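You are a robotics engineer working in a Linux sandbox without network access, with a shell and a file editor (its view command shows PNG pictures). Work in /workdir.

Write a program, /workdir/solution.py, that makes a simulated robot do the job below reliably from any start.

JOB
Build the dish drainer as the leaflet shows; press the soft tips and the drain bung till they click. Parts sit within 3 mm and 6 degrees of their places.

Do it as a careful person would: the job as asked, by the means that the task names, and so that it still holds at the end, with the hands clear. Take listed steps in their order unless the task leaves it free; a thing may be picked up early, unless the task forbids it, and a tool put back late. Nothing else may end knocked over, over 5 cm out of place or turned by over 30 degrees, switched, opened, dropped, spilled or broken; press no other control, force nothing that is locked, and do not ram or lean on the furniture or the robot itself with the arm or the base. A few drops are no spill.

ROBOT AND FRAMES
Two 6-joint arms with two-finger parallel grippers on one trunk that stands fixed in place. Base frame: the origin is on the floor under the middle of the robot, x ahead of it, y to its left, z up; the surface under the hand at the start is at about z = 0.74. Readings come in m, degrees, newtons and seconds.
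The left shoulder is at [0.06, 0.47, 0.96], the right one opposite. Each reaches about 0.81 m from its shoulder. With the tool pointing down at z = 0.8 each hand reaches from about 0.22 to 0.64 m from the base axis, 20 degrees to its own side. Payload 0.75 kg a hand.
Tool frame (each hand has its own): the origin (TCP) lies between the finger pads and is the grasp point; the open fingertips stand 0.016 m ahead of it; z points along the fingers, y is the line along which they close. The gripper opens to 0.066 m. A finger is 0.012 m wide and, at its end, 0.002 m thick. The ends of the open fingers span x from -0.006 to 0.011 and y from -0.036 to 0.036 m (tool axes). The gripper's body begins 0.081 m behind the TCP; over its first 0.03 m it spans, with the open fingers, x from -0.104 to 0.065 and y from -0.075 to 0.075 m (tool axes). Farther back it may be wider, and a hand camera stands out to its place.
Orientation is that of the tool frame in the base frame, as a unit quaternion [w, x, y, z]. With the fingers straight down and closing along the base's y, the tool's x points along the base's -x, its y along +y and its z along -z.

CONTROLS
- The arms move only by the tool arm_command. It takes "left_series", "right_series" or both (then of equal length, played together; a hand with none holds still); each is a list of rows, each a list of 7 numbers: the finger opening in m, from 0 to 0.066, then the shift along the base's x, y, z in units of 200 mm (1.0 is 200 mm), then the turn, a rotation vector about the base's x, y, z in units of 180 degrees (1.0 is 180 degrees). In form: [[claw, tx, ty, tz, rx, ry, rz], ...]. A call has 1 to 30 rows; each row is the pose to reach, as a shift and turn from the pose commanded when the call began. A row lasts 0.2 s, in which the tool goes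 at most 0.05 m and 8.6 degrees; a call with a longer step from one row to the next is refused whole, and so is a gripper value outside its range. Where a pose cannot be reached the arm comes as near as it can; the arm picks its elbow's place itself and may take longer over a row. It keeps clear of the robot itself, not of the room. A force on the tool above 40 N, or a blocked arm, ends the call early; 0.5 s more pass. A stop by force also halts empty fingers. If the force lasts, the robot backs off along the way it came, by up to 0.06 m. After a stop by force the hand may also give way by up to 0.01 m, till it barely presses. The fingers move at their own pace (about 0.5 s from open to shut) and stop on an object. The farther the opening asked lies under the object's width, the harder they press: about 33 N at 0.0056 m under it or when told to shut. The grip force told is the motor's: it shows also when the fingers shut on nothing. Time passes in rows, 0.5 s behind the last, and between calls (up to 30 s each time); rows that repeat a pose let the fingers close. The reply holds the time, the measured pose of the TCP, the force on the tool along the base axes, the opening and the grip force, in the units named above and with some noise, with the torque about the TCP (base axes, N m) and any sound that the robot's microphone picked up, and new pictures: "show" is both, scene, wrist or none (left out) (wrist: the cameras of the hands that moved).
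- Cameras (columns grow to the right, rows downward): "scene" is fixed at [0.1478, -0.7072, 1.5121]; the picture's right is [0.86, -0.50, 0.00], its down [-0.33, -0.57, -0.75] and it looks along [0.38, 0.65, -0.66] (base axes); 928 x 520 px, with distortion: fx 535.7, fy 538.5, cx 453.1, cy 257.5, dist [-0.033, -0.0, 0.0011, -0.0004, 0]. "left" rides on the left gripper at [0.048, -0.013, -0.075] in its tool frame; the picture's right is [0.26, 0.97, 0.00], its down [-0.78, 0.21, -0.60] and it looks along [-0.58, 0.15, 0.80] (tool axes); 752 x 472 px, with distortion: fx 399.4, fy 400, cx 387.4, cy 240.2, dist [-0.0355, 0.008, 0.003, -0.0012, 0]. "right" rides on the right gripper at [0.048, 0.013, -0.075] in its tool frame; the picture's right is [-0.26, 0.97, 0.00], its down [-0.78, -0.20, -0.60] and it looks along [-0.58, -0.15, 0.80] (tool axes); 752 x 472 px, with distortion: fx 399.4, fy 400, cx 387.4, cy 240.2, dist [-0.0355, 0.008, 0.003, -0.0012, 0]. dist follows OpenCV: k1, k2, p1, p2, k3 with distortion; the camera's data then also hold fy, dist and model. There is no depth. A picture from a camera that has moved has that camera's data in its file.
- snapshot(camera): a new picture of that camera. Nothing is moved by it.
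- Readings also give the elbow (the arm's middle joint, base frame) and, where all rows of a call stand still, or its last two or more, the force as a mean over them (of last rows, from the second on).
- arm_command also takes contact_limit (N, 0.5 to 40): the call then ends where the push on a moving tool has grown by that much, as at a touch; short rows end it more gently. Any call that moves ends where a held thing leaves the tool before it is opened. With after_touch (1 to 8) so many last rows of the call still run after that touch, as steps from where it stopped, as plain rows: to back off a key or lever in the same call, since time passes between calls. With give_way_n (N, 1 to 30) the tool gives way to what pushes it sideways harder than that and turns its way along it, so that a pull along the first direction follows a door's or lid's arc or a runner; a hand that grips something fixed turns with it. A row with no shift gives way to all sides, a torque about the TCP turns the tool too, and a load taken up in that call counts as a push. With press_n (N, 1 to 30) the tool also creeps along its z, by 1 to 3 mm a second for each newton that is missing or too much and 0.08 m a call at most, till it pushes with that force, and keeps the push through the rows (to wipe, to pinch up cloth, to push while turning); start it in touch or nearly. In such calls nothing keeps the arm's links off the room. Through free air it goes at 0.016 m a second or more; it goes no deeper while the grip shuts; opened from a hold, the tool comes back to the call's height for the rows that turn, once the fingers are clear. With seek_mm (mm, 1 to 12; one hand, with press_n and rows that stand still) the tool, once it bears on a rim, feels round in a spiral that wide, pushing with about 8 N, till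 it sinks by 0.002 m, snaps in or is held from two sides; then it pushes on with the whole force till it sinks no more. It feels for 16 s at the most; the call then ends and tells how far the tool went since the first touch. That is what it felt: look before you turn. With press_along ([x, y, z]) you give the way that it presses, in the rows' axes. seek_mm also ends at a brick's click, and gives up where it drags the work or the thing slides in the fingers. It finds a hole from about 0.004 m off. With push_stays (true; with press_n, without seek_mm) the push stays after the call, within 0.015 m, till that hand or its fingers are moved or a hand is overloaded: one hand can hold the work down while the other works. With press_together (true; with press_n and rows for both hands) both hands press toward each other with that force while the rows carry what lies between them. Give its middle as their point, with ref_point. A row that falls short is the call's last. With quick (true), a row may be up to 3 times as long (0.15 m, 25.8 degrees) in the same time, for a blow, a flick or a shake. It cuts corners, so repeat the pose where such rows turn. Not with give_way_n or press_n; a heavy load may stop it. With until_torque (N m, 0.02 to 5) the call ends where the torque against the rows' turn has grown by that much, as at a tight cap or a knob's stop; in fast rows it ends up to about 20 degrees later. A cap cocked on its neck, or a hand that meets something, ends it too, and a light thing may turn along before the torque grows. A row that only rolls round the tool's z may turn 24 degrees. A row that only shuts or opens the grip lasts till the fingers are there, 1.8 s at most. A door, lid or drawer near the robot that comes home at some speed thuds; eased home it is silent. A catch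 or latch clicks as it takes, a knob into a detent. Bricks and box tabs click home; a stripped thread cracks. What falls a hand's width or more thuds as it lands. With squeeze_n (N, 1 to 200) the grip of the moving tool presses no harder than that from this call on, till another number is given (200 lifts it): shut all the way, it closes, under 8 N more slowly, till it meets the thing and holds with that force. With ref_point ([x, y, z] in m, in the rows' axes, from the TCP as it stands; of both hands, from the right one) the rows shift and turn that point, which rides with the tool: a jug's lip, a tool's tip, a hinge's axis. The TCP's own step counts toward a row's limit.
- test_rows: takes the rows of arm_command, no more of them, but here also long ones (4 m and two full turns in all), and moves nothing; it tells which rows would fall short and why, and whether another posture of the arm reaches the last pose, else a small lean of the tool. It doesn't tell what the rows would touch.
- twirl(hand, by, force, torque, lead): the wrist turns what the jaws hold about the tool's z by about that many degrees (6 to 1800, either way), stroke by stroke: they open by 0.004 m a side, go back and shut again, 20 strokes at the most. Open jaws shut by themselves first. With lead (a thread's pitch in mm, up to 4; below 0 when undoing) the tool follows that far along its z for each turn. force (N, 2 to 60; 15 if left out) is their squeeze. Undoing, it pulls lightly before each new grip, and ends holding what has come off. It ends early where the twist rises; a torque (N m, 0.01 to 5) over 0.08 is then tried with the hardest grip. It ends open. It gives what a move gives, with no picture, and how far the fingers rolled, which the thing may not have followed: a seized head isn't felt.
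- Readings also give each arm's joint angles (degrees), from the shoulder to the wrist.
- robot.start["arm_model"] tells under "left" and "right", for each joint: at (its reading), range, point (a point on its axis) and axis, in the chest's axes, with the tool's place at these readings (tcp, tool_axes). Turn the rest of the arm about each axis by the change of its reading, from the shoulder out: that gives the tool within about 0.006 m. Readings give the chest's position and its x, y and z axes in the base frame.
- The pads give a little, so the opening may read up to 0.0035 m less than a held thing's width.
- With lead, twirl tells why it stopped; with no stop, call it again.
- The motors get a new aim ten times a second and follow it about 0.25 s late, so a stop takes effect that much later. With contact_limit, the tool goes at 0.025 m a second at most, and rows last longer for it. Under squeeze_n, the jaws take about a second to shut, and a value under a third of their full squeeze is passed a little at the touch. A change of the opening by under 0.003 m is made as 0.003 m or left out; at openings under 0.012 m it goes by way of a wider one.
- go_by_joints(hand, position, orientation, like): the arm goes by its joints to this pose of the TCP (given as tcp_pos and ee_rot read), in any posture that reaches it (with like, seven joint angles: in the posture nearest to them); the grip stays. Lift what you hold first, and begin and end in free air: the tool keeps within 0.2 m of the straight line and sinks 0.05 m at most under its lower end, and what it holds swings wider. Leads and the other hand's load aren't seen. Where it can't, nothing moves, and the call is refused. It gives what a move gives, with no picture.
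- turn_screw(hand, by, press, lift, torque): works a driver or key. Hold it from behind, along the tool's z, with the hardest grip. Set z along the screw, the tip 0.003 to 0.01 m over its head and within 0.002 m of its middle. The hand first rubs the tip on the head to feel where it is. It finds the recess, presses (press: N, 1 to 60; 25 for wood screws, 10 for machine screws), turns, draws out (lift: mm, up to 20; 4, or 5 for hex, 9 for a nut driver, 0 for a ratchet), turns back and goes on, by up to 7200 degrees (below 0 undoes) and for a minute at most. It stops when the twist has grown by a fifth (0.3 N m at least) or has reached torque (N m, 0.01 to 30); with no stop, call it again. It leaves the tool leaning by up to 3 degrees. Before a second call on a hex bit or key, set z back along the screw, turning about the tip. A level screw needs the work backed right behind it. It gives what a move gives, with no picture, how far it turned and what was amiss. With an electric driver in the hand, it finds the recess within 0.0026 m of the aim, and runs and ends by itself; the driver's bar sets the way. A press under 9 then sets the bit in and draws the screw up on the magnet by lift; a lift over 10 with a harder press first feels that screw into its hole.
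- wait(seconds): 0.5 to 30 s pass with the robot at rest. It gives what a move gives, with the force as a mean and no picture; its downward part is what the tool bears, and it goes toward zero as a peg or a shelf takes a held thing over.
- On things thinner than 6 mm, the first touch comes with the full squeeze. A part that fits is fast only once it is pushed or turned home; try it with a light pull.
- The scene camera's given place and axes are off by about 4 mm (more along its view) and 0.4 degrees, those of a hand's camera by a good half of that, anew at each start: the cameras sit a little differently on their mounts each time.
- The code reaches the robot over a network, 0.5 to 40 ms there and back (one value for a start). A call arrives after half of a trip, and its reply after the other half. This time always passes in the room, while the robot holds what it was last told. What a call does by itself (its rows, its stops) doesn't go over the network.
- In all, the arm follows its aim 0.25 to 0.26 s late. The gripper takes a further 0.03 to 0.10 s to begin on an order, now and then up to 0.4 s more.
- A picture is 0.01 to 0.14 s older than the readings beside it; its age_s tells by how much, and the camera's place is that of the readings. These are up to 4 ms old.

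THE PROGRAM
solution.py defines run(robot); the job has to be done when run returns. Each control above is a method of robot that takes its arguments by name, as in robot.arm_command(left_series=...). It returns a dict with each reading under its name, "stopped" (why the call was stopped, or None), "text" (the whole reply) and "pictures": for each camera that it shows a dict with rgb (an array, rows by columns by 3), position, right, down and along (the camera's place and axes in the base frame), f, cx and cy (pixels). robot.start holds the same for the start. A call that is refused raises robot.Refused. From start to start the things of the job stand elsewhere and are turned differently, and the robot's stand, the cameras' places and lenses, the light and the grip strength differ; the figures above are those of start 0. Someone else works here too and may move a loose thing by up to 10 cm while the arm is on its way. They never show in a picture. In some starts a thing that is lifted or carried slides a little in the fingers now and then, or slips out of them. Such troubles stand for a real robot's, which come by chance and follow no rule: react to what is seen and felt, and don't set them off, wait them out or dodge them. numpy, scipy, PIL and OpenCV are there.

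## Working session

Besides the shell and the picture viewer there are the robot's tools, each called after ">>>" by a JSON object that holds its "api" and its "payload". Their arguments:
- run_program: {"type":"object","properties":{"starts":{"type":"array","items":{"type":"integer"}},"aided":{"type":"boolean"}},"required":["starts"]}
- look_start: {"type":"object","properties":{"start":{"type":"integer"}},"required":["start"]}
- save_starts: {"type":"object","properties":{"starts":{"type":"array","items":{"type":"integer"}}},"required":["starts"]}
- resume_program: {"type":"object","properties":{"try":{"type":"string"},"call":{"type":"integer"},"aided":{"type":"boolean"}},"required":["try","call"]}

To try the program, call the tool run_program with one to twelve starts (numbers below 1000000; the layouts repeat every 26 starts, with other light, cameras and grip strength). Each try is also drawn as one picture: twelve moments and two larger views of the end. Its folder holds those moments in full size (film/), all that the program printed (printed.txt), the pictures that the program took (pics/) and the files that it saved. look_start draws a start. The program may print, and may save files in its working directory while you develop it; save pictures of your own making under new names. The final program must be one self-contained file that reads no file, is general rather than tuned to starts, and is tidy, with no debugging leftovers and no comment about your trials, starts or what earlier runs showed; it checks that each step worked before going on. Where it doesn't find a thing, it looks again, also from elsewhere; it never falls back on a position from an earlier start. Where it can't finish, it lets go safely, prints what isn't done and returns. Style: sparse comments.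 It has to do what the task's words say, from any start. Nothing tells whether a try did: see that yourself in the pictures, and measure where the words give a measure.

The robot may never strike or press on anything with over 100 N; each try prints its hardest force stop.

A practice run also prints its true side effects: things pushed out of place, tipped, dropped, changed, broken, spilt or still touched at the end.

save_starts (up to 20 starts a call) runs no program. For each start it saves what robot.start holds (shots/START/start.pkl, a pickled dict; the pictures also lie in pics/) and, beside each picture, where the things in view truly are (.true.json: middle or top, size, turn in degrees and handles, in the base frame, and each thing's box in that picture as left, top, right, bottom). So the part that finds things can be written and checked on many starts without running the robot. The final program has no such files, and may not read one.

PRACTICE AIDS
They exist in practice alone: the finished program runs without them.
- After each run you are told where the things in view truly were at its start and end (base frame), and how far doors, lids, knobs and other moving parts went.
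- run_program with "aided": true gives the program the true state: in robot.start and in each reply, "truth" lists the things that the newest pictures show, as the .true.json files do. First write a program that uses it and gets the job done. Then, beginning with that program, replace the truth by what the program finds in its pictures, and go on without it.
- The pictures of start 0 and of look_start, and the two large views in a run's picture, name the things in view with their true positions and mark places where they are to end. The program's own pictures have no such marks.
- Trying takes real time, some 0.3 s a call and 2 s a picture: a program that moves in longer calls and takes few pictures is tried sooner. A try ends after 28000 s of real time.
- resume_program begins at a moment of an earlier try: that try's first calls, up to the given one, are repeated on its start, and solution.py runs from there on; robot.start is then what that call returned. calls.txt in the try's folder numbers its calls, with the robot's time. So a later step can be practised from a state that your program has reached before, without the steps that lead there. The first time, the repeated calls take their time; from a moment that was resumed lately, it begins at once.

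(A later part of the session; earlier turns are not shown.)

```bash
cd /workdir; ls -la; wc -l src/*.py *.py
```

```text
total 187548
drwxr-xr-x  8 agent agent      4096 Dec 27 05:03 .
drwxr-xr-x 22 root  root       4096 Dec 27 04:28 ..
-rw-r--r--  1 agent agent      1508 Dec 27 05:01 G.pkl
-rw-r--r--  1 agent agent 191917240 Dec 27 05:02 V.pkl
-rw-r--r--  1 agent agent       689 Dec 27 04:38 cat.py
-rw-r--r--  1 agent agent      1373 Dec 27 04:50 dev.py
-rw-r--r--  1 agent agent      1119 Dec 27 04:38 lib0.py
-rw-r--r--  1 agent agent      6195 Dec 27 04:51 m0.py
-rw-r--r--  1 agent agent       458 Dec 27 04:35 mk.py
drwxr-xr-x  2 agent agent      4096 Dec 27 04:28 pics
drwxr-xr-x 10 agent agent      4096 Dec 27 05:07 runs
drwxr-xr-x 28 agent agent      4096 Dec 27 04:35 shots
-rw-r--r--  1 agent agent      8131 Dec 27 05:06 solution.py
drwxr-xr-x  2 agent agent      4096 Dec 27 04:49 src
drwxr-xr-x  3 agent agent      4096 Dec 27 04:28 start0
-rw-r--r--  1 agent agent       447 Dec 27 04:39 t1.py
-rw-r--r--  1 agent agent       943 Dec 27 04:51 t10.py
-rw-r--r--  1 agent agent      2173 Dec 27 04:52 t11.py
-rw-r--r--  1 agent agent       668 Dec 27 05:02 t12.py
-rw-r--r--  1 agent agent      1701 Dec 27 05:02 t13.py
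-rw-r--r--  1 agent agent       230 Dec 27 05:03 t14.py
-rw-r--r--  1 agent agent      1525 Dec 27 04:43 t2.py
-rw-r--r--  1 agent agent      1916 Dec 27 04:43 t3.py
-rw-r--r--  1 agent agent       933 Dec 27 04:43 t4.py
-rw-r--r--  1 agent agent       805 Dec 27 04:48 t5.py
-rw-r--r--  1 agent agent       936 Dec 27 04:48 t6.py
-rw-r--r--  1 agent agent      1292 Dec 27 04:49 t7.py
-rw-r--r--  1 agent agent       474 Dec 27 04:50 t8.py
-rw-r--r--  1 agent agent      2747 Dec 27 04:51 t9.py
drwxr-xr-x  2 agent agent      4096 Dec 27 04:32 v
   47 src/a_base.py
   37 src/arm0.py
  253 src/b_cam.py
   29 src/kin0.py
   40 src/x0.py
   13 cat.py
   22 dev.py
   17 lib0.py
   92 m0.py
   11 mk.py
  140 solution.py
    7 t1.py
   18 t10.py
   38 t11.py
   12 t12.py
   26 t13.py
    5 t14.py
   27 t2.py
   31 t3.py
   14 t4.py
   10 t5.py
   15 t6.py
   21 t7.py
   10 t8.py
   54 t9.py
  989 total
```

```bash
cd /workdir; cat src/a_base.py src/b_cam.py
```

```text
import numpy as np
import cv2
from numpy.linalg import norm
from scipy.spatial.transform import Rotation

MM, DEG = 1e-3, np.pi / 180
EX, EY, EZ = np.eye(3)


def unit(v):
    v = np.asarray(v, float)
    return v / (norm(v, axis=-1, keepdims=True) + 1e-12)


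def cross(a, b):
    return np.array([a[1] * b[2] - a[2] * b[1], a[2] * b[0] - a[0] * b[2], a[0] * b[1] - a[1] * b[0]])


def turn(v):
    return cv2.Rodrigues(np.asarray(v, float))[0]


def turn_of(R):
    return Rotation.from_matrix(R).as_rotvec()


def nearest_rotation(M):
    U, _, V = np.linalg.svd(M)
    return U @ V


def rot_y(a):
    c, s = np.cos(a), np.sin(a)
    return np.array([[c, 0, s], [0, 1, 0], [-s, 0, c]])


def rot_z(a):
    c, s = np.cos(a), np.sin(a)
    return np.array([[c, -s, 0], [s, c, 0], [0, 0, 1]])


def wrap(a):
    return (a + np.pi) % (2 * np.pi) - np.pi


def angle(a, b):
    return np.arccos(np.clip(np.dot(unit(a), unit(b)), -1, 1))


# ---------------------------------------------------------------- pictures and edge fitting

GREY, WHITE, YELLOW, TEAL, ORANGE, LIT = range(6)


class Picture:
    """A picture with its lens and a camera pose (p, R: right, down, along) that may be corrected."""

    def __init__(self, data):
        self.rgb = np.asarray(data['rgb'])
        self.h, self.w = self.rgb.shape[:2]
        self.f = np.array([data['f'], data.get('fy', data['f'])], float)
        self.c = np.array([data['cx'], data['cy']], float)
        self.dist = np.array(data.get('dist', np.zeros(5)), float)
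        self.p = np.array(data['position'], float)
        self.R = nearest_rotation(np.array([data['right'], data['down'], data['along']], float).T)
        self.free = np.ones((self.h, self.w), np.uint8)
        self._layers = {}

    def layer(self, kind):
        """Log brightness or a log colour ratio, so that contrast does not depend on the light."""
        if not self._layers:
            self._layers['log'] = np.log(cv2.GaussianBlur(self.rgb.astype(np.float32), (0, 0), .7) + 10)
        if kind == LIT and kind not in self._layers:
            grey = np.exp(self.layer(GREY))
            top = np.percentile(grey[::4, ::4], 80)
            self._layers[kind] = np.clip(grey / top, .4, .75) * 2
        if kind not in self._layers:
            mix = [(.34, .4, .26), (0, .2, .8), (.8, .5, -1.3), (-1, .6, .4), (1, -.4, -.6)][kind]
            self._layers[kind] = self._layers['log'] @ np.array(mix, np.float32)
        return self._layers[kind]

    def lens(self, X):
        z = np.maximum(X[..., 2], 1e-3)
        x, y = X[..., 0] / z, X[..., 1] / z
        k1, k2, p1, p2, k3 = self.dist
        r2 = np.minimum(x * x + y * y, 2.5)
        g = 1 + r2 * (k1 + r2 * (k2 + r2 * k3))
        xc, yc = np.clip(x, -1.6, 1.6), np.clip(y, -1.6, 1.6)
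        u = x * g + 2 * p1 * xc * yc + p2 * (r2 + 2 * xc * xc)
        v = y * g + 2 * p2 * xc * yc + p1 * (r2 + 2 * yc * yc)
        return np.stack([u, v], -1) * self.f + self.c

    def project(self, P):
        return self.lens((np.asarray(P) - self.p) @ self.R)

    def depth(self, P):
        return (np.asarray(P) - self.p) @ self.R[:, 2]

    def ray(self, uv):
        uv = np.asarray(uv, float)
        n = cv2.undistortPoints(((uv - self.c) / self.f).reshape(-1, 1, 2), np.eye(3), self.dist).reshape(uv.shape)
        return unit(np.concatenate([n, np.ones(uv.shape[:-1] + (1,))], -1) @ self.R.T)

    def on_plane(self, uv, z):
        d = self.ray(uv)
        return self.p + d * ((z - self.p[2]) / np.minimum(d[..., 2], -1e-3))[..., None]

    def shows(self, P, border=3):
        uv = self.project(P)
        ok = (self.depth(P) > .015) & (uv >= border).all(-1) & (uv < np.array([self.w, self.h]) - 1 - border).all(-1)
        ij = np.where(ok[..., None], np.round(uv), 0).astype(int)
        return ok & (self.free[ij[..., 1], ij[..., 0]] > 0)

    def sample(self, kind, uv):
        uv = uv.astype(np.float32)
        flat = uv.reshape(-1, uv.shape[-2], 2)
        out = [cv2.remap(self.layer(kind), np.ascontiguousarray(b[..., 0]), np.ascontiguousarray(b[..., 1]),
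                         cv2.INTER_LINEAR, borderMode=cv2.BORDER_REPLICATE)
               for b in np.array_split(flat, len(flat) // 30000 + 1)]
        return np.concatenate(out).reshape(uv.shape[:-1])

    def hide(self, P, grow=4, mask=None):
        """Marks the outline of a convex solid as not to be looked at."""
        mask = self.free if mask is None else mask
        X = (np.asarray(P) - self.p) @ self.R
        front = X[:, 2] > .008
        if not front.any():
            return
        if not front.all():
            a, b = X[front][:, None], X[~front][None]
            cut = a + (b - a) * ((a[..., 2] - .008) / (a[..., 2] - b[..., 2]))[..., None]
            X = np.vstack([X[front], cut.reshape(-1, 3)])
        hull = cv2.convexHull((X[:, :2] / X[:, 2:]).astype(np.float32))[:, 0]
        rim = (hull[:, None] + (np.roll(hull, -1, 0) - hull)[:, None] * np.linspace(0, 1, 8)[:, None]).reshape(-1, 2)
        poly = np.clip(self.lens(np.c_[rim, np.ones(len(rim))]), -9000, 9000).round().astype(np.int32)
        cv2.fillPoly(mask, [poly], 0)
        if grow:
            cv2.polylines(mask, [poly], True, 0, 2 * grow)


# An edge set has one row for each point: place (3), tangent (3), outward (3), layer, sign, weight, length.
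# The sign is +1 where the layer grows outward, -1 where it falls and 0 where it may do either.

def edges(P, T, O, kind, sign, weight, length):
    P = np.atleast_2d(P)
    E = np.empty((len(P), 13))
    E[:, :3], E[:, 3:6], E[:, 6:9] = P, T, O
    E[:, 9], E[:, 10], E[:, 11], E[:, 12] = kind, sign, weight, length
    return E


def line(a, b, outward, kind, sign, weight=1., step=.004):
    a, b = np.asarray(a, float), np.asarray(b, float)
    n = max(2, int(norm(b - a) / step))
    return edges(a + (b - a) * ((np.arange(n) + .5) / n)[:, None], unit(b - a), outward, kind, sign, weight, norm(b - a) / n)


def ring(c, r, kind, sign, weight=1., n=16):
    a = (np.arange(n) + .5) * 2 * np.pi / n
    O = np.c_[np.cos(a), np.sin(a), 0 * a]
    return edges(c + O * r, np.c_[-O[:, 1], O[:, 0], 0 * a], O, kind, sign, weight, 2 * np.pi * r / n)


def tube(P, r, eye, kind, sign, weight=1.):
    """Both outlines of a round rod through the points P."""
    step = np.gradient(P, axis=0)
    T = unit(step)
    D = eye - P
    D = D - T * (D * T).sum(1)[:, None]
    s = np.minimum(r / norm(D, axis=1), .9)[:, None]
    D = unit(D)
    O = [k * np.cross(T, D) * np.sqrt(1 - s * s) + D * s for k in (1, -1)]
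    return np.vstack([edges(P + o * np.reshape(r, (-1, 1)), T, o, kind, sign, weight, norm(step, axis=1)) for o in O])


def placed(E, p, R):
    E = E.copy()
    E[:, :9] = (E[:, :9].reshape(-1, 3, 3) @ R.T).reshape(-1, 9)
    E[:, :3] += p
    return E


def in_picture(pic, E):
    """Pixel, outward normal and weight of each edge point."""
    uv = pic.project(E[:, :3])
    t = (pic.project(E[:, :3] + E[:, 3:6] * 1e-4) - uv) * 1e4
    size = norm(t, axis=1) + 1e-9
    n = np.c_[t[:, 1], -t[:, 0]] / size[:, None]
    n *= np.where((n * (pic.project(E[:, :3] + E[:, 6:9] * 1e-4) - uv)).sum(1) < 0, -1, 1)[:, None]
    return uv, n, E[:, 11] * np.minimum(1, size * E[:, 12] / 5)


def match(pic, E, reach, floor=.012):
    """For each edge point the nearest strong edge of its sign: pixel, normal, weight (0 if none), full weight."""
    uv, n, w = in_picture(pic, E)
    steps = np.arange(-reach - 1, reach + 1.01, .5)
    t = np.c_[-n[:, 1], n[:, 0]]
    grid = uv[:, None, None] + n[:, None, None] * steps[:, None] + t[:, None, None] * np.array([-1., 0, 1])[:, None, None]
    profile = np.zeros((len(E), len(steps)))
    for kind in np.unique(E[:, 9]):
        own = E[:, 9] == kind
        profile[own] = pic.sample(int(kind), grid[own]).mean(1)
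    g = profile[:, 2:] - profile[:, :-2]
    g = np.where(E[:, 10:11] == 0, np.abs(g), g * E[:, 10:11])
    mid, s = g[:, 1:-1], steps[2:-2]
    peak = (mid >= g[:, :-2]) & (mid > g[:, 2:]) & (mid > floor)
    score = np.where(peak, np.sqrt(np.abs(mid)) * np.exp(-.5 * (s / (.6 * reach)) ** 2), 0)
    rows, k = np.arange(len(E)), score.argmax(1)
    a, b, c = g[rows, k], g[rows, k + 1], g[rows, k + 2]
    d = s[k] + .25 * (a - c) / np.minimum(a - 2 * b + c, -1e-9) * peak[rows, k]
    found = uv + n * d[:, None]
    ij = np.clip(np.round(found), 0, [pic.w - 1, pic.h - 1]).astype(int)
    good = peak[rows, k] * pic.free[ij[:, 1], ij[:, 0]] * np.clip(b / (4 * floor), 0, 1)
    return found, n, w * good, w


def shift_rows(pic, P, n):
    """How far each pixel moves along its normal for a small shift of its point."""
    uv = pic.project(P)
    return np.stack([((pic.project(P + d * 1e-5) - uv) * n).sum(1) * 1e5 for d in np.eye(3)], 1)


def seen_edges(pic, shape, p, R):
    E = placed(shape((pic.p - p) @ R), p, R)
    return E[pic.shows(E[:, :3])]


def spread(shift, turning):
    """Information matrix of a pose that is known to so many metres and radians."""
    return np.diag(1 / np.r_[np.broadcast_to(shift, 3), np.broadcast_to(turning, 3)] ** 2.)


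class Fit:
    """Pose (p, R) of a shape, fitted to the edges in some pictures, starting from a guess with information prior."""

    def __init__(self, pics, shape, p, R, prior, reaches=(8, 5, 3, 2), start=None, noise=1.):
        p0, R0 = np.array(p, float), R
        p, R = (p0, R0) if start is None else start
        self.info, self.share, self.support, self.shares = np.zeros((6, 6)), 0., 0., []
        for reach in reaches:
            found = []
            for pic in pics:
                E = seen_edges(pic, shape, p, R)
                if len(E):
                    found.append((pic, (E[:, :3] - p) @ R) + match(pic, E, reach))
            if not found:
                break
            for _ in range(3):
                H, g, hit, total = np.zeros((6, 6)), np.zeros(6), [], []
                for pic, local, uv, n, w, full in found:
                    P = p + local @ R.T
                    r = ((uv - pic.project(P)) * n).sum(1)
                    S = shift_rows(pic, P, n)
                    J = np.c_[S, np.cross(P - p, S)]
                    k = w / (1 + (r / (.25 * reach)) ** 2) / noise ** 2
                    H += J.T @ (J * k[:, None])
                    g += J.T @ (k * r)
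                    hit.append((w * (np.abs(r) < 1.2)).sum())
                    total.append(full.sum())
                x = np.linalg.solve(H + prior, g - prior @ np.r_[p - p0, turn_of(R @ R0.T)])
                p, R = p + x[:3], turn(x[3:]) @ R
            self.info, self.support, self.share = H, sum(hit), sum(hit) / (sum(total) + 1e-9)
            self.shares = [a / (b + 1e-9) for a, b in zip(hit, total)]
        self.p, self.R = p, R
        self.cov = np.linalg.inv(self.info + prior)
        self.off = np.r_[p - p0, turn_of(R @ R0.T)]


def search_picture(pic, E, span, rolls=(0.,), keep=1):
    """Best shifts (pixels) and rolls about the picture's middle for laying the edge set on the picture."""
    uv, n, w = in_picture(pic, E)
    pick = np.nonzero(np.diff(np.floor(np.cumsum(np.r_[0, w]) * min(1., 350 / (w.sum() + 1e-9)))))[0]
    if len(pick) < 8:
        return []
    uv, n, E = uv[pick], n[pick], E[pick]
    step = 3
    d = np.arange(-span, span + 1, step)
    du, dv = [a.ravel() for a in np.meshgrid(d, d)]
    pad = span + 60
    slopes = {}
    for kind in np.unique(E[:, 9]):
        soft = cv2.GaussianBlur(pic.layer(int(kind)), (0, 0), 1.6)
        G = np.dstack([cv2.Sobel(soft, -1, 1, 0), cv2.Sobel(soft, -1, 0, 1)]) / 8
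        G = G / np.sqrt(.02 ** 2 + (G * G).sum(2, keepdims=True)) * pic.free[..., None]
        slopes[kind] = np.pad(G, ((pad, pad), (pad, pad), (0, 0)))
    scores = np.zeros((len(rolls), len(du)))
    for i, roll in enumerate(rolls):
        M = rot_z(roll)[:2, :2]
        at = np.round((uv - pic.c) @ M.T + pic.c).astype(int) + pad
        for kind, G in slopes.items():
            own = E[:, 9] == kind
            dot = (G[at[own, 1:2] + dv, at[own, :1] + du] * (n[own] @ M.T)[:, None]).sum(2)
            dot = np.where(E[own, 10:11] == 0, np.abs(dot), dot * E[own, 10:11])
            scores[i] += (np.maximum(dot, 0) ** 3).sum(0)
    out = []
    for _ in range(keep):
        i, k = np.unravel_index(scores.argmax(), scores.shape)
        out.append((np.array([du[k], dv[k]], float), rolls[i]))
        scores[:, np.hypot(du - du[k], dv - dv[k]) < 10] = 0
    return out
```

```bash
cd /workdir; cat src/kin0.py src/arm0.py src/x0.py m0.py dev.py
```

```text
SIDE={'left':1,'right':-1}
def rx(a): c,s=np.cos(a),np.sin(a); return np.array([[1,0,0],[0,c,-s],[0,s,c]])
def ry(a): c,s=np.cos(a),np.sin(a); return np.array([[c,0,s],[0,1,0],[-s,0,c]])
def rz(a): c,s=np.cos(a),np.sin(a); return np.array([[c,-s,0],[s,c,0],[0,0,1]])
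UP=np.array([.05955,0,.3]); L2=np.hypot(.05955,.3); A2=np.arctan2(.05955,.3); L3=.3; L4=.1997
def shoulder(h): return np.array([.06,.47*SIDE[h],.96])
def qread(r,h):
    q=np.radians(np.array(r[h+'_joint angles'])[[0,1,3,4,5,6]])
    return q*np.array([-SIDE[h],1,1,-SIDE[h],1,-SIDE[h]])
def chain(h,q):
    S=shoulder(h); R1=rz(q[0]); R2=R1@ry(q[1]); E=S+R2@UP; R3=R2@ry(q[2]); W=E+R3[:,2]*L3
    R4=R3@rz(q[3]); R5=R4@ry(q[4]); R6=R5@rz(q[5])
    return W+R6[:,2]*L4,R6,np.array([S,S,E,W,W,W]),np.array([R1[:,2],R1[:,1],R1[:,1],R3[:,2],R4[:,1],R5[:,2]])
def fk(h,q): return chain(h,q)[:2]
def jac(h,q):
    p,R,o,a=chain(h,q); return np.vstack([np.cross(a,p-o).T,a.T])
def ik(h,p,R,near=None):
    d=p-R[:,2]*L4-shoulder(h); r=np.hypot(d[0],d[1]); D=np.hypot(r,d[2])
    c=(D*D-L2*L2-L3*L3)/(2*L2*L3)
    if abs(c)>1: return None
    b=np.arccos(c); u=np.arctan2(r,d[2])-np.arctan2(L3*np.sin(b),L2+L3*c)
    q=[np.arctan2(d[1],d[0]),u-A2,b+A2]
    M=(rz(q[0])@ry(q[1]+q[2])).T@R
    s=np.array([np.arctan2(M[1,2],M[0,2]),np.arccos(np.clip(M[2,2],-1,1)),np.arctan2(M[2,1],-M[2,0])])
    wrap=lambda a:(a+np.pi)%(2*np.pi)-np.pi
    t=wrap(np.array([s[0]+np.pi,-s[1],s[2]+np.pi]))
    if near is not None and np.abs(t-near[3:]).sum()<np.abs(s-near[3:]).sum(): s=t
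    return np.r_[q,s]
LO=np.radians([-175,-104,2,-175,-105,-175]); HI=np.radians([175,70,178,175,126,175])
SAG=np.radians([0,.15,.10,.6,.35,0]); DB0=np.radians([.14,.50,.45,.15,.26,.14]); DBL=np.radians([0,.07,.01,0,0,0])
def gravity(h,q):
    p,R,o,a=chain(h,q); S,E,W=o[0],o[2],o[3]; G=W+R[:,2]*.09
    g=lambda c,j:-np.cross(a[j],c-o[j])[2]*9.81
    return np.array([0,g((S+E)/2,1)+g((E+W)/2,1)*1.2+g(G,1)*.9,g((E+W)/2,2)*1.2+g(G,2)*.9,g(G,3)*.9,g(G,4)*.9,0])
def band(h,q):
    T=gravity(h,q); return q-SAG*T,DB0+DBL*np.abs(T)
class Arm:
    def __init__(s,robot,h):
        s.r,s.h=robot,h; s.w=.066; s.take(robot.start); s.qc=band(h,s.q)[0]
    def take(s,r):
        s.last=r; q=qread(r,s.h); s.p=np.array(r[s.h+'_tcp_pos']); s.R=quatR(r[s.h+'_ee_rot'])
        J=jac(s.h,q); p,R=fk(s.h,q); W=np.r_[[1/1e-4]*3,[1/1.5e-3]*3]
        e=np.r_[s.p-p,Rot.from_matrix(s.R@R.T).as_rotvec()]
        s.q=q+np.linalg.lstsq(np.vstack([J*W[:,None],np.eye(6)/8e-4]),np.r_[e*W,np.zeros(6)],rcond=None)[0]
    def send(s,cmds,**k):
        p0,R0=fk(s.h,s.qc); rows=[]
        for c in cmds:
            p,R=fk(s.h,c); rows.append([float(v) for v in (s.w,*((p-p0)/.2),*(Rot.from_matrix(R@R0.T).as_rotvec()/np.pi))])
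        q0=s.q; r=s.r.arm_command(**{s.h+'_series':rows},**k); s.qc=cmds[-1]; s.take(r)
        LOG.append(dict(r,hand=s.h,qc=s.qc.copy(),q=s.q.copy()))
        return r
    def go(s,qt,step=1.,**k):
        p0,R0=fk(s.h,s.q); p1,R1=fk(s.h,qt); d=qt-s.q
        mid,db=band(s.h,qt); sg=np.clip(d/np.radians(.05),-1,1); goal=mid+db*sg
        n=1
        while True:
            cm=[s.qc+(goal-s.qc)*i/n for i in range(n+1)]; P=[fk(s.h,c) for c in cm]
            if all(np.linalg.norm(a[0]-b[0])<.045*step and Rot.from_matrix(a[1]@b[1].T).magnitude()<.145*step for a,b in zip(P,P[1:])): break
            n+=1
        cm=cm[1:]; q0=s.q
        while len(cm)>30: s.send(cm[:30]); cm=cm[30:]
        r=s.send(cm,**k)
        mid,db=band(s.h,s.q); mv=np.abs(s.q-q0)>np.radians(.3)
        est=np.where(mv,mid+db*np.sign(s.q-q0),np.clip(s.qc,mid-db,mid+db))
        s.qc=s.qc+.5*(est-s.qc)
        return r
import numpy as np, pickle, time
from scipy.spatial.transform import Rotation as Rot
def quatR(q): return Rot.from_quat([q[1],q[2],q[3],q[0]]).as_matrix()
def Rquat(R):
    q=Rot.from_matrix(R).as_quat(); return [float(q[3]),float(q[0]),float(q[1]),float(q[2])]
def aim(az,tilt,roll=0):
    a,t=np.radians([az,tilt])
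    z=np.array([np.sin(t)*np.cos(a),np.sin(t)*np.sin(a),-np.cos(t)]); y=np.array([-np.sin(a),np.cos(a),0]); x=np.cross(y,z)
    return np.c_[x,y,z]@Rot.from_euler('z',roll,degrees=True).as_matrix()
LOG=[]
class X:
    def __init__(s,robot):
        s.r=robot; s.last=robot.start
        s.cmd={h:(np.array(robot.start[h+'_tcp_pos']),quatR(robot.start[h+'_ee_rot'])) for h in('left','right')}
        s.w={'left':.066,'right':.066}
    def move(s,h,p,R,w=None,show=None,hold=2,v=.04,**k):
        if w is not None: s.w[h]=w
        p0,R0=s.cmd[h]; d=np.array(p)-p0; rv=Rot.from_matrix(R@R0.T).as_rotvec()
        n=max(1,int(np.ceil(max(np.linalg.norm(d)/v,np.degrees(np.linalg.norm(rv))/8))))
        rows=[[s.w[h],*(d*i/n/.2),*(rv*i/n/np.pi)] for i in range(1,n+1)]
        rows+=[rows[-1]]*hold
        rows=[[float(a) for a in r] for r in rows[:30]]
        if show: k['show']=show
        t=time.time()
        r=s.r.arm_command(**{h+'_series':rows},**k)
        s.cmd[h]=(np.array(p),R); s.last=r
        e=np.array(r[h+'_tcp_pos'])-p
        print(h,np.round(p,3),'err',np.round(e*1e3,1),np.round(Rot.from_matrix(quatR(r[h+'_ee_rot'])@R.T).as_rotvec(degrees=True),1),r[h+'_joint angles'],r[h+'_wrist_force'],r['stopped'],'t',r['time'],round(time.time()-t,1))
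        LOG.append(dict(r,hand=h,cmd=(np.array(p),R)))
        return r
    def save(s,n='log.pkl'): pickle.dump(LOG,open(n,'wb'))
def both(x,tg,n=None,hold=1,**k):
    ser={}
    for h,(p,R) in tg.items():
        p0,R0=x.cmd[h]; d=np.array(p)-p0; rv=Rot.from_matrix(R@R0.T).as_rotvec()
        ser[h]=(d,rv)
    n=n or max(max(1,int(np.ceil(max(np.linalg.norm(d)/.04,np.degrees(np.linalg.norm(rv))/8)))) for d,rv in ser.values())
    a={h+'_series':[[float(v) for v in [x.w[h],*(d*min(i,n)/n/.2),*(rv*min(i,n)/n/np.pi)]] for i in range(1,n+hold+1)] for h,(d,rv) in ser.items()}
    r=x.r.arm_command(**a,**k); x.cmd.update(tg); x.last=r
    LOG.append(dict(r,cmd=dict(x.cmd))); return r
from dev import *
def box(lo,hi): return np.array([[x,y,z] for x in(lo[0],hi[0]) for y in(lo[1],hi[1]) for z in(lo[2],hi[2])],float)
BLADE=np.vstack([box((-1.6,0,15),(8.4,2.1,16.5)),[(20,0,-40),(20,27,-40),(-22,0,-40),(-22,27,-40)]])*MM
KNUCK=np.array([(x,y,z) for x,z in((18,-38),(26,-43),(30,-50),(29,-57),(22,-64),(22,-81),(-25,-81),(-25,-38)) for y in(0,24)])*MM
def mount(h):
    s=1 if h=='left' else -1
    return np.array([.0477,-.0126*s,-.0748]),nearest_rotation(np.array([[.256*s,-.7757,-.5769],[.9667,.2053*s,.1529*s],[0,-.5968,.8024]]))
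def mask_fingers(pic,h,w,grow=12):
    p,R=pic.p,pic.R; pic.p,pic.R=mount(h)
    for s in(1,-1):
        for B in(BLADE,KNUCK): pic.hide((B+[0,w/2,0])*[1,s,1],grow)
    pic.p,pic.R=p,R
G=dict(px=596,py=123,pp=52,pz=776,pr=8.5,ph=5.4,pc=2,hx1=460,hx2=550,hy=127,hp=32,hz=772,hr=6.8,hh=3.3,hc=2,fz=756,
 dx=448,dy=-105,dz=766,dr=10.5,di=8,tx=528,ty=3,ta=97,tb=152,tc=14,tz=768,tr=2,tba=96,tbb=151,tbc=13,
 bx0=408,bx1=724,by0=-398,by1=398,
 cx1=508,cx2=576,cy=-105,ci=27,co=30,cl=20,cz=768,czo=770,
 sr=6,si=4.5,sz=762,sx=45,qr=8,qi=6.5,qz=766,rx=650,ry=200,rz=758,rr=9.5,ri=7,hw=2.8,pw=5,htop=840)
def socket(c,z,r,fz,eye,kind,sign,hole=None,top_only=False):
    C=np.array([c[0],c[1],z]); out=[ring(C,r,kind,-1)]
    if hole:
        E=ring(C-EZ*hole[1],hole[0],kind,1,n=12); D=eye-E[:,:3]
        at=E[:,:3]+D*(hole[1]/D[:,2:3]); out.append(E[norm(at-C,axis=1)<hole[0]+hole[1]*.8] if FIX is None else E[FIX.pop(0)]); REC.append(norm(at-C,axis=1)<hole[0]+hole[1]*.8)
    if sign:
        out.append(tube(C+np.outer(np.linspace(.15,.85,4),[0,0,fz-z]),r,eye,kind,sign,.6))
        E=ring(C+EZ*(fz-z),r,kind,sign,.4); out.append(keep(E,E[:,6:9]@unit((eye-C)*[1,1,0])>.2))
    return np.vstack(out)
FIX=None; REC=[]
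def keep(E,m):
    if FIX is not None: m=FIX.pop(0)
    REC.append(m); return E[m]
def rrect(c,a,b,r,z):
    P=[]
    for k,(sx,sy) in enumerate(((1,1),(-1,1),(-1,-1),(1,-1))):
        ang=np.pi/2*(k+np.linspace(0,1,6)); P.append(np.c_[c[0]+sx*(a-r)+r*np.cos(ang),c[1]+sy*(b-r)+r*np.sin(ang),0*ang+z])
    Q=[]
    for k in range(4):
        n=(46,28)[k%2]; Q+=[P[k],P[k][-1]+(P[(k+1)%4][0]-P[k][-1])*(np.arange(1,n)/n)[:,None]]
    return np.vstack(Q)
def scene(G,eye):
    g={k:v*MM for k,v in G.items()}; E={}
    E['peg']=np.vstack([socket((g['px'],g['py']-g['pp']*k),g['pz'],g['pr'],g['fz'],eye,GREY,1,(g['ph'],g['pc'])) for k in range(4)])
    E['hoop']=np.vstack([socket((x,g['hy']-g['hp']*k),g['hz'],g['hr'],g['fz'],eye,GREY,1,(g['hh'],g['hc'])) for k in range(6) for x in(g['hx1'],g['hx2'])])
    E['drain']=np.vstack([socket((g['dx'],g['dy']),g['dz'],g['dr'],g['fz'],eye,GREY,1),ring(np.array([g['dx'],g['dy'],g['dz']]),g['di'],GREY,1)])
    c=np.array([g['tx'],g['ty'],0]); P=rrect(c,g['ta']-g['tr'],g['tb']-g['tr'],g['tc']-g['tr'],g['tz']); T=tube(P,g['tr'],eye,GREY,1)
    N=np.cross(unit(np.gradient(P,axis=0)),EZ); N2=np.vstack([N,N]); D=eye-T[:,:3]; sl=(D*N2).sum(1)/D[:,2]
    E['rim']=keep(T,((T[:,6:9]*N2).sum(1)>0)&(sl<.1))
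    P=rrect(c,g['tba'],g['tbb'],g['tbc'],.752); D=eye-P
    E['base']=keep(edges(P,np.cross(EZ,N),N,GREY,1,.5,.005),(D*N).sum(1)/D[:,2]>.45)
    B=[(g['bx0'],g['by0']),(g['bx1'],g['by0']),(g['bx1'],g['by1']),(g['bx0'],g['by1'])]; L=[];L2=[]
    for k,o in enumerate((-EY,EX,EY,-EX)):
        a,b=np.r_[B[k],.752],np.r_[B[(k+1)%4],.752]; t=np.linspace(.02,.98,(40,90)[k%2])
        e=edges(a+(b-a)*t[:,None],unit(b-a),o,YELLOW,-1,.5,.008); near=(eye-a)@o>0
        L.append(keep(e,np.full(len(e),not near))); e=e.copy(); e[:,2]=.74; L2.append(keep(e,np.full(len(e),near)))
    E['board']=np.vstack(L); E['boardfoot']=np.vstack(L2)
    L=[]
    for cx in(g['cx1'],g['cx2']):
        c=np.array([cx,g['cy'],0])
        for o in(EX,EY,-EX,-EY):
            t=np.cross(EZ,o); s=np.linspace(-.85,.85,8)[:,None]*t*g['cl']
            for d,face,top in((g['ci'],-o,g['cz']),(g['co'],o,g['czo'])):
                P=c+o*d+s; D=eye-P-EZ*g['fz']; vis=D@face/D[:,2]>.2
                L.append(keep(edges(P+EZ*top,t,EZ,GREY,1,.7,.005),vis))
                other=abs(cx+o[0]*.034-.542)<.01 and face@o>0
                L.append(keep(edges(P+EZ*g['fz'],t,face,GREY,1,.7,.005),vis&(not other)))
            for e in (-1,1):
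                d=g['co'] if (eye-c)@o>g['co'] else g['ci']; P=c+o*d+t*e*g['cl']+EZ*(g['fz']+np.array([.003,.006,.009]))[:,None]
                D=eye-P; L.append(keep(edges(P,EZ,t*e,GREY,1,.7,.003),(D@t*e<0)&(np.abs(D@o)/D[:,2]>.25)))
    E['rails']=np.vstack(L)
    L=[];L2=[];L3=[]
    for k in range(6):
        for s in(-1,1):
            c=np.array([.518+s*g['sx'],.188+.036*k,g['sz']]); e=ring(c,g['sr'],WHITE,-1); D=unit(eye-c)
            L.append(keep(e,e[:,6:9]@unit(D*[1,1,0])>-.75))
            L3.append(tube(c+np.outer(np.linspace(.012,.048,8),EZ),g['hw'],eye,YELLOW,1,.5))
        L3.append(tube(np.array([.518,.188+.036*k,g['htop']])+np.outer(np.linspace(-.02,.02,8),EX),g['hw'],eye,YELLOW,1,.5))
    E['hold']=np.vstack(L); E['hoops']=np.vstack(L3); L=[]
    for k in range(4):
        c=np.array([.533,-.202-.05*k,g['qz']]); e=ring(c,g['qr'],WHITE,-1); D=unit(eye-c)
        L.append(keep(e,e[:,6:9]@unit(D*[1,1,0])>-.6))
        L2.append(tube(c+np.outer(np.linspace(.008,.062,12),EZ),g['pw'],eye,WHITE,1))
    E['phold']=np.vstack(L); E['pegs']=np.vstack(L2)
    c=np.array([g['rx'],g['ry'],g['rz']]); E['bring']=np.vstack([ring(c,g['rr'],WHITE,-1),ring(c,g['ri'],WHITE,1)])
    return E
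def allE(G,eye): return np.vstack(list(scene(G,eye).values()))
def locate(pic,G,span=45,shift=np.zeros(3),prior=spread(.01,3*DEG),reaches=(7,5,3,2)):
    shape=lambda eye:allE(G,eye); E=seen_edges(pic,shape,shift,np.eye(3)); best=None; p0,R0=pic.p,pic.R
    for d,roll in (search_picture(pic,E,span,np.arange(-3,4)*1.5*DEG,3) if span else [(np.zeros(2),0)]):
        pic.R=R0@turn([d[1]/400,-d[0]/400,0])@rot_z(-roll) if False else R0@turn([d[1]/430,-d[0]/430,0])@rot_z(-roll)
        c=pic.p.copy(); f=Fit([pic],lambda eye:placed(shape(eye+c-shift),shift-c,np.eye(3)),c,np.eye(3),prior,reaches)
        if best is None or f.support>best[0].support: best=(f,c+f.R.T@(c-f.p),f.R.T@pic.R)
    if best is None: pic.R=R0; return None
    pic.p,pic.R=best[1:]; return best[0]
import pickle,glob,json,sys,time
def load(*fs,g=None):
    for f in fs: exec(compile(open(f'/workdir/src/{f}.py').read(),f,'exec'),g if g is not None else globals())
load('a_base','b_cam')
np.set_printoptions(precision=2,suppress=True,linewidth=190)
def draw(pic,E,im=None,gain=1.4,sc=1,col=None):
    if im is None: im=cv2.resize(cv2.convertScaleAbs(pic.rgb[:,:,::-1],alpha=gain),None,fx=sc,fy=sc,interpolation=cv2.INTER_CUBIC)
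    if len(E)==0: return im
    uv,n,w=in_picture(pic,E); f,_,g,_=match(pic,E,3)
    for a,b,k in zip(uv,f,g):
        c=col or ((0,255,0) if k>0 and norm(a-b)<1.2 else (0,0,255))
        cv2.circle(im,tuple(np.round(((a+.5)*sc-.5)*16).astype(int)),10,c,-1,cv2.LINE_AA,4)
    return im
def sheet(ims,cols,name='v/a.png',sc=1):
    ims=[cv2.resize(i,None,fx=sc,fy=sc,interpolation=cv2.INTER_AREA) if sc!=1 else i for i in ims]
    H=max(i.shape[0] for i in ims);W=max(i.shape[1] for i in ims)
    ims=[np.pad(i,((0,H-i.shape[0]),(0,W-i.shape[1]),(0,0))) for i in ims]
    while len(ims)%cols: ims.append(ims[0]*0)
    cv2.imwrite('/workdir/'+name,np.vstack([np.hstack(ims[i:i+cols]) for i in range(0,len(ims),cols)]))
def label(im,t): cv2.putText(im,str(t),(4,18),0,.6,(0,0,255),2); return im
def start(s): return pickle.load(open(f'/workdir/shots/{s}/start.pkl','rb'))
def quatR(q): return Rotation.from_quat([q[1],q[2],q[3],q[0]]).as_matrix()
```

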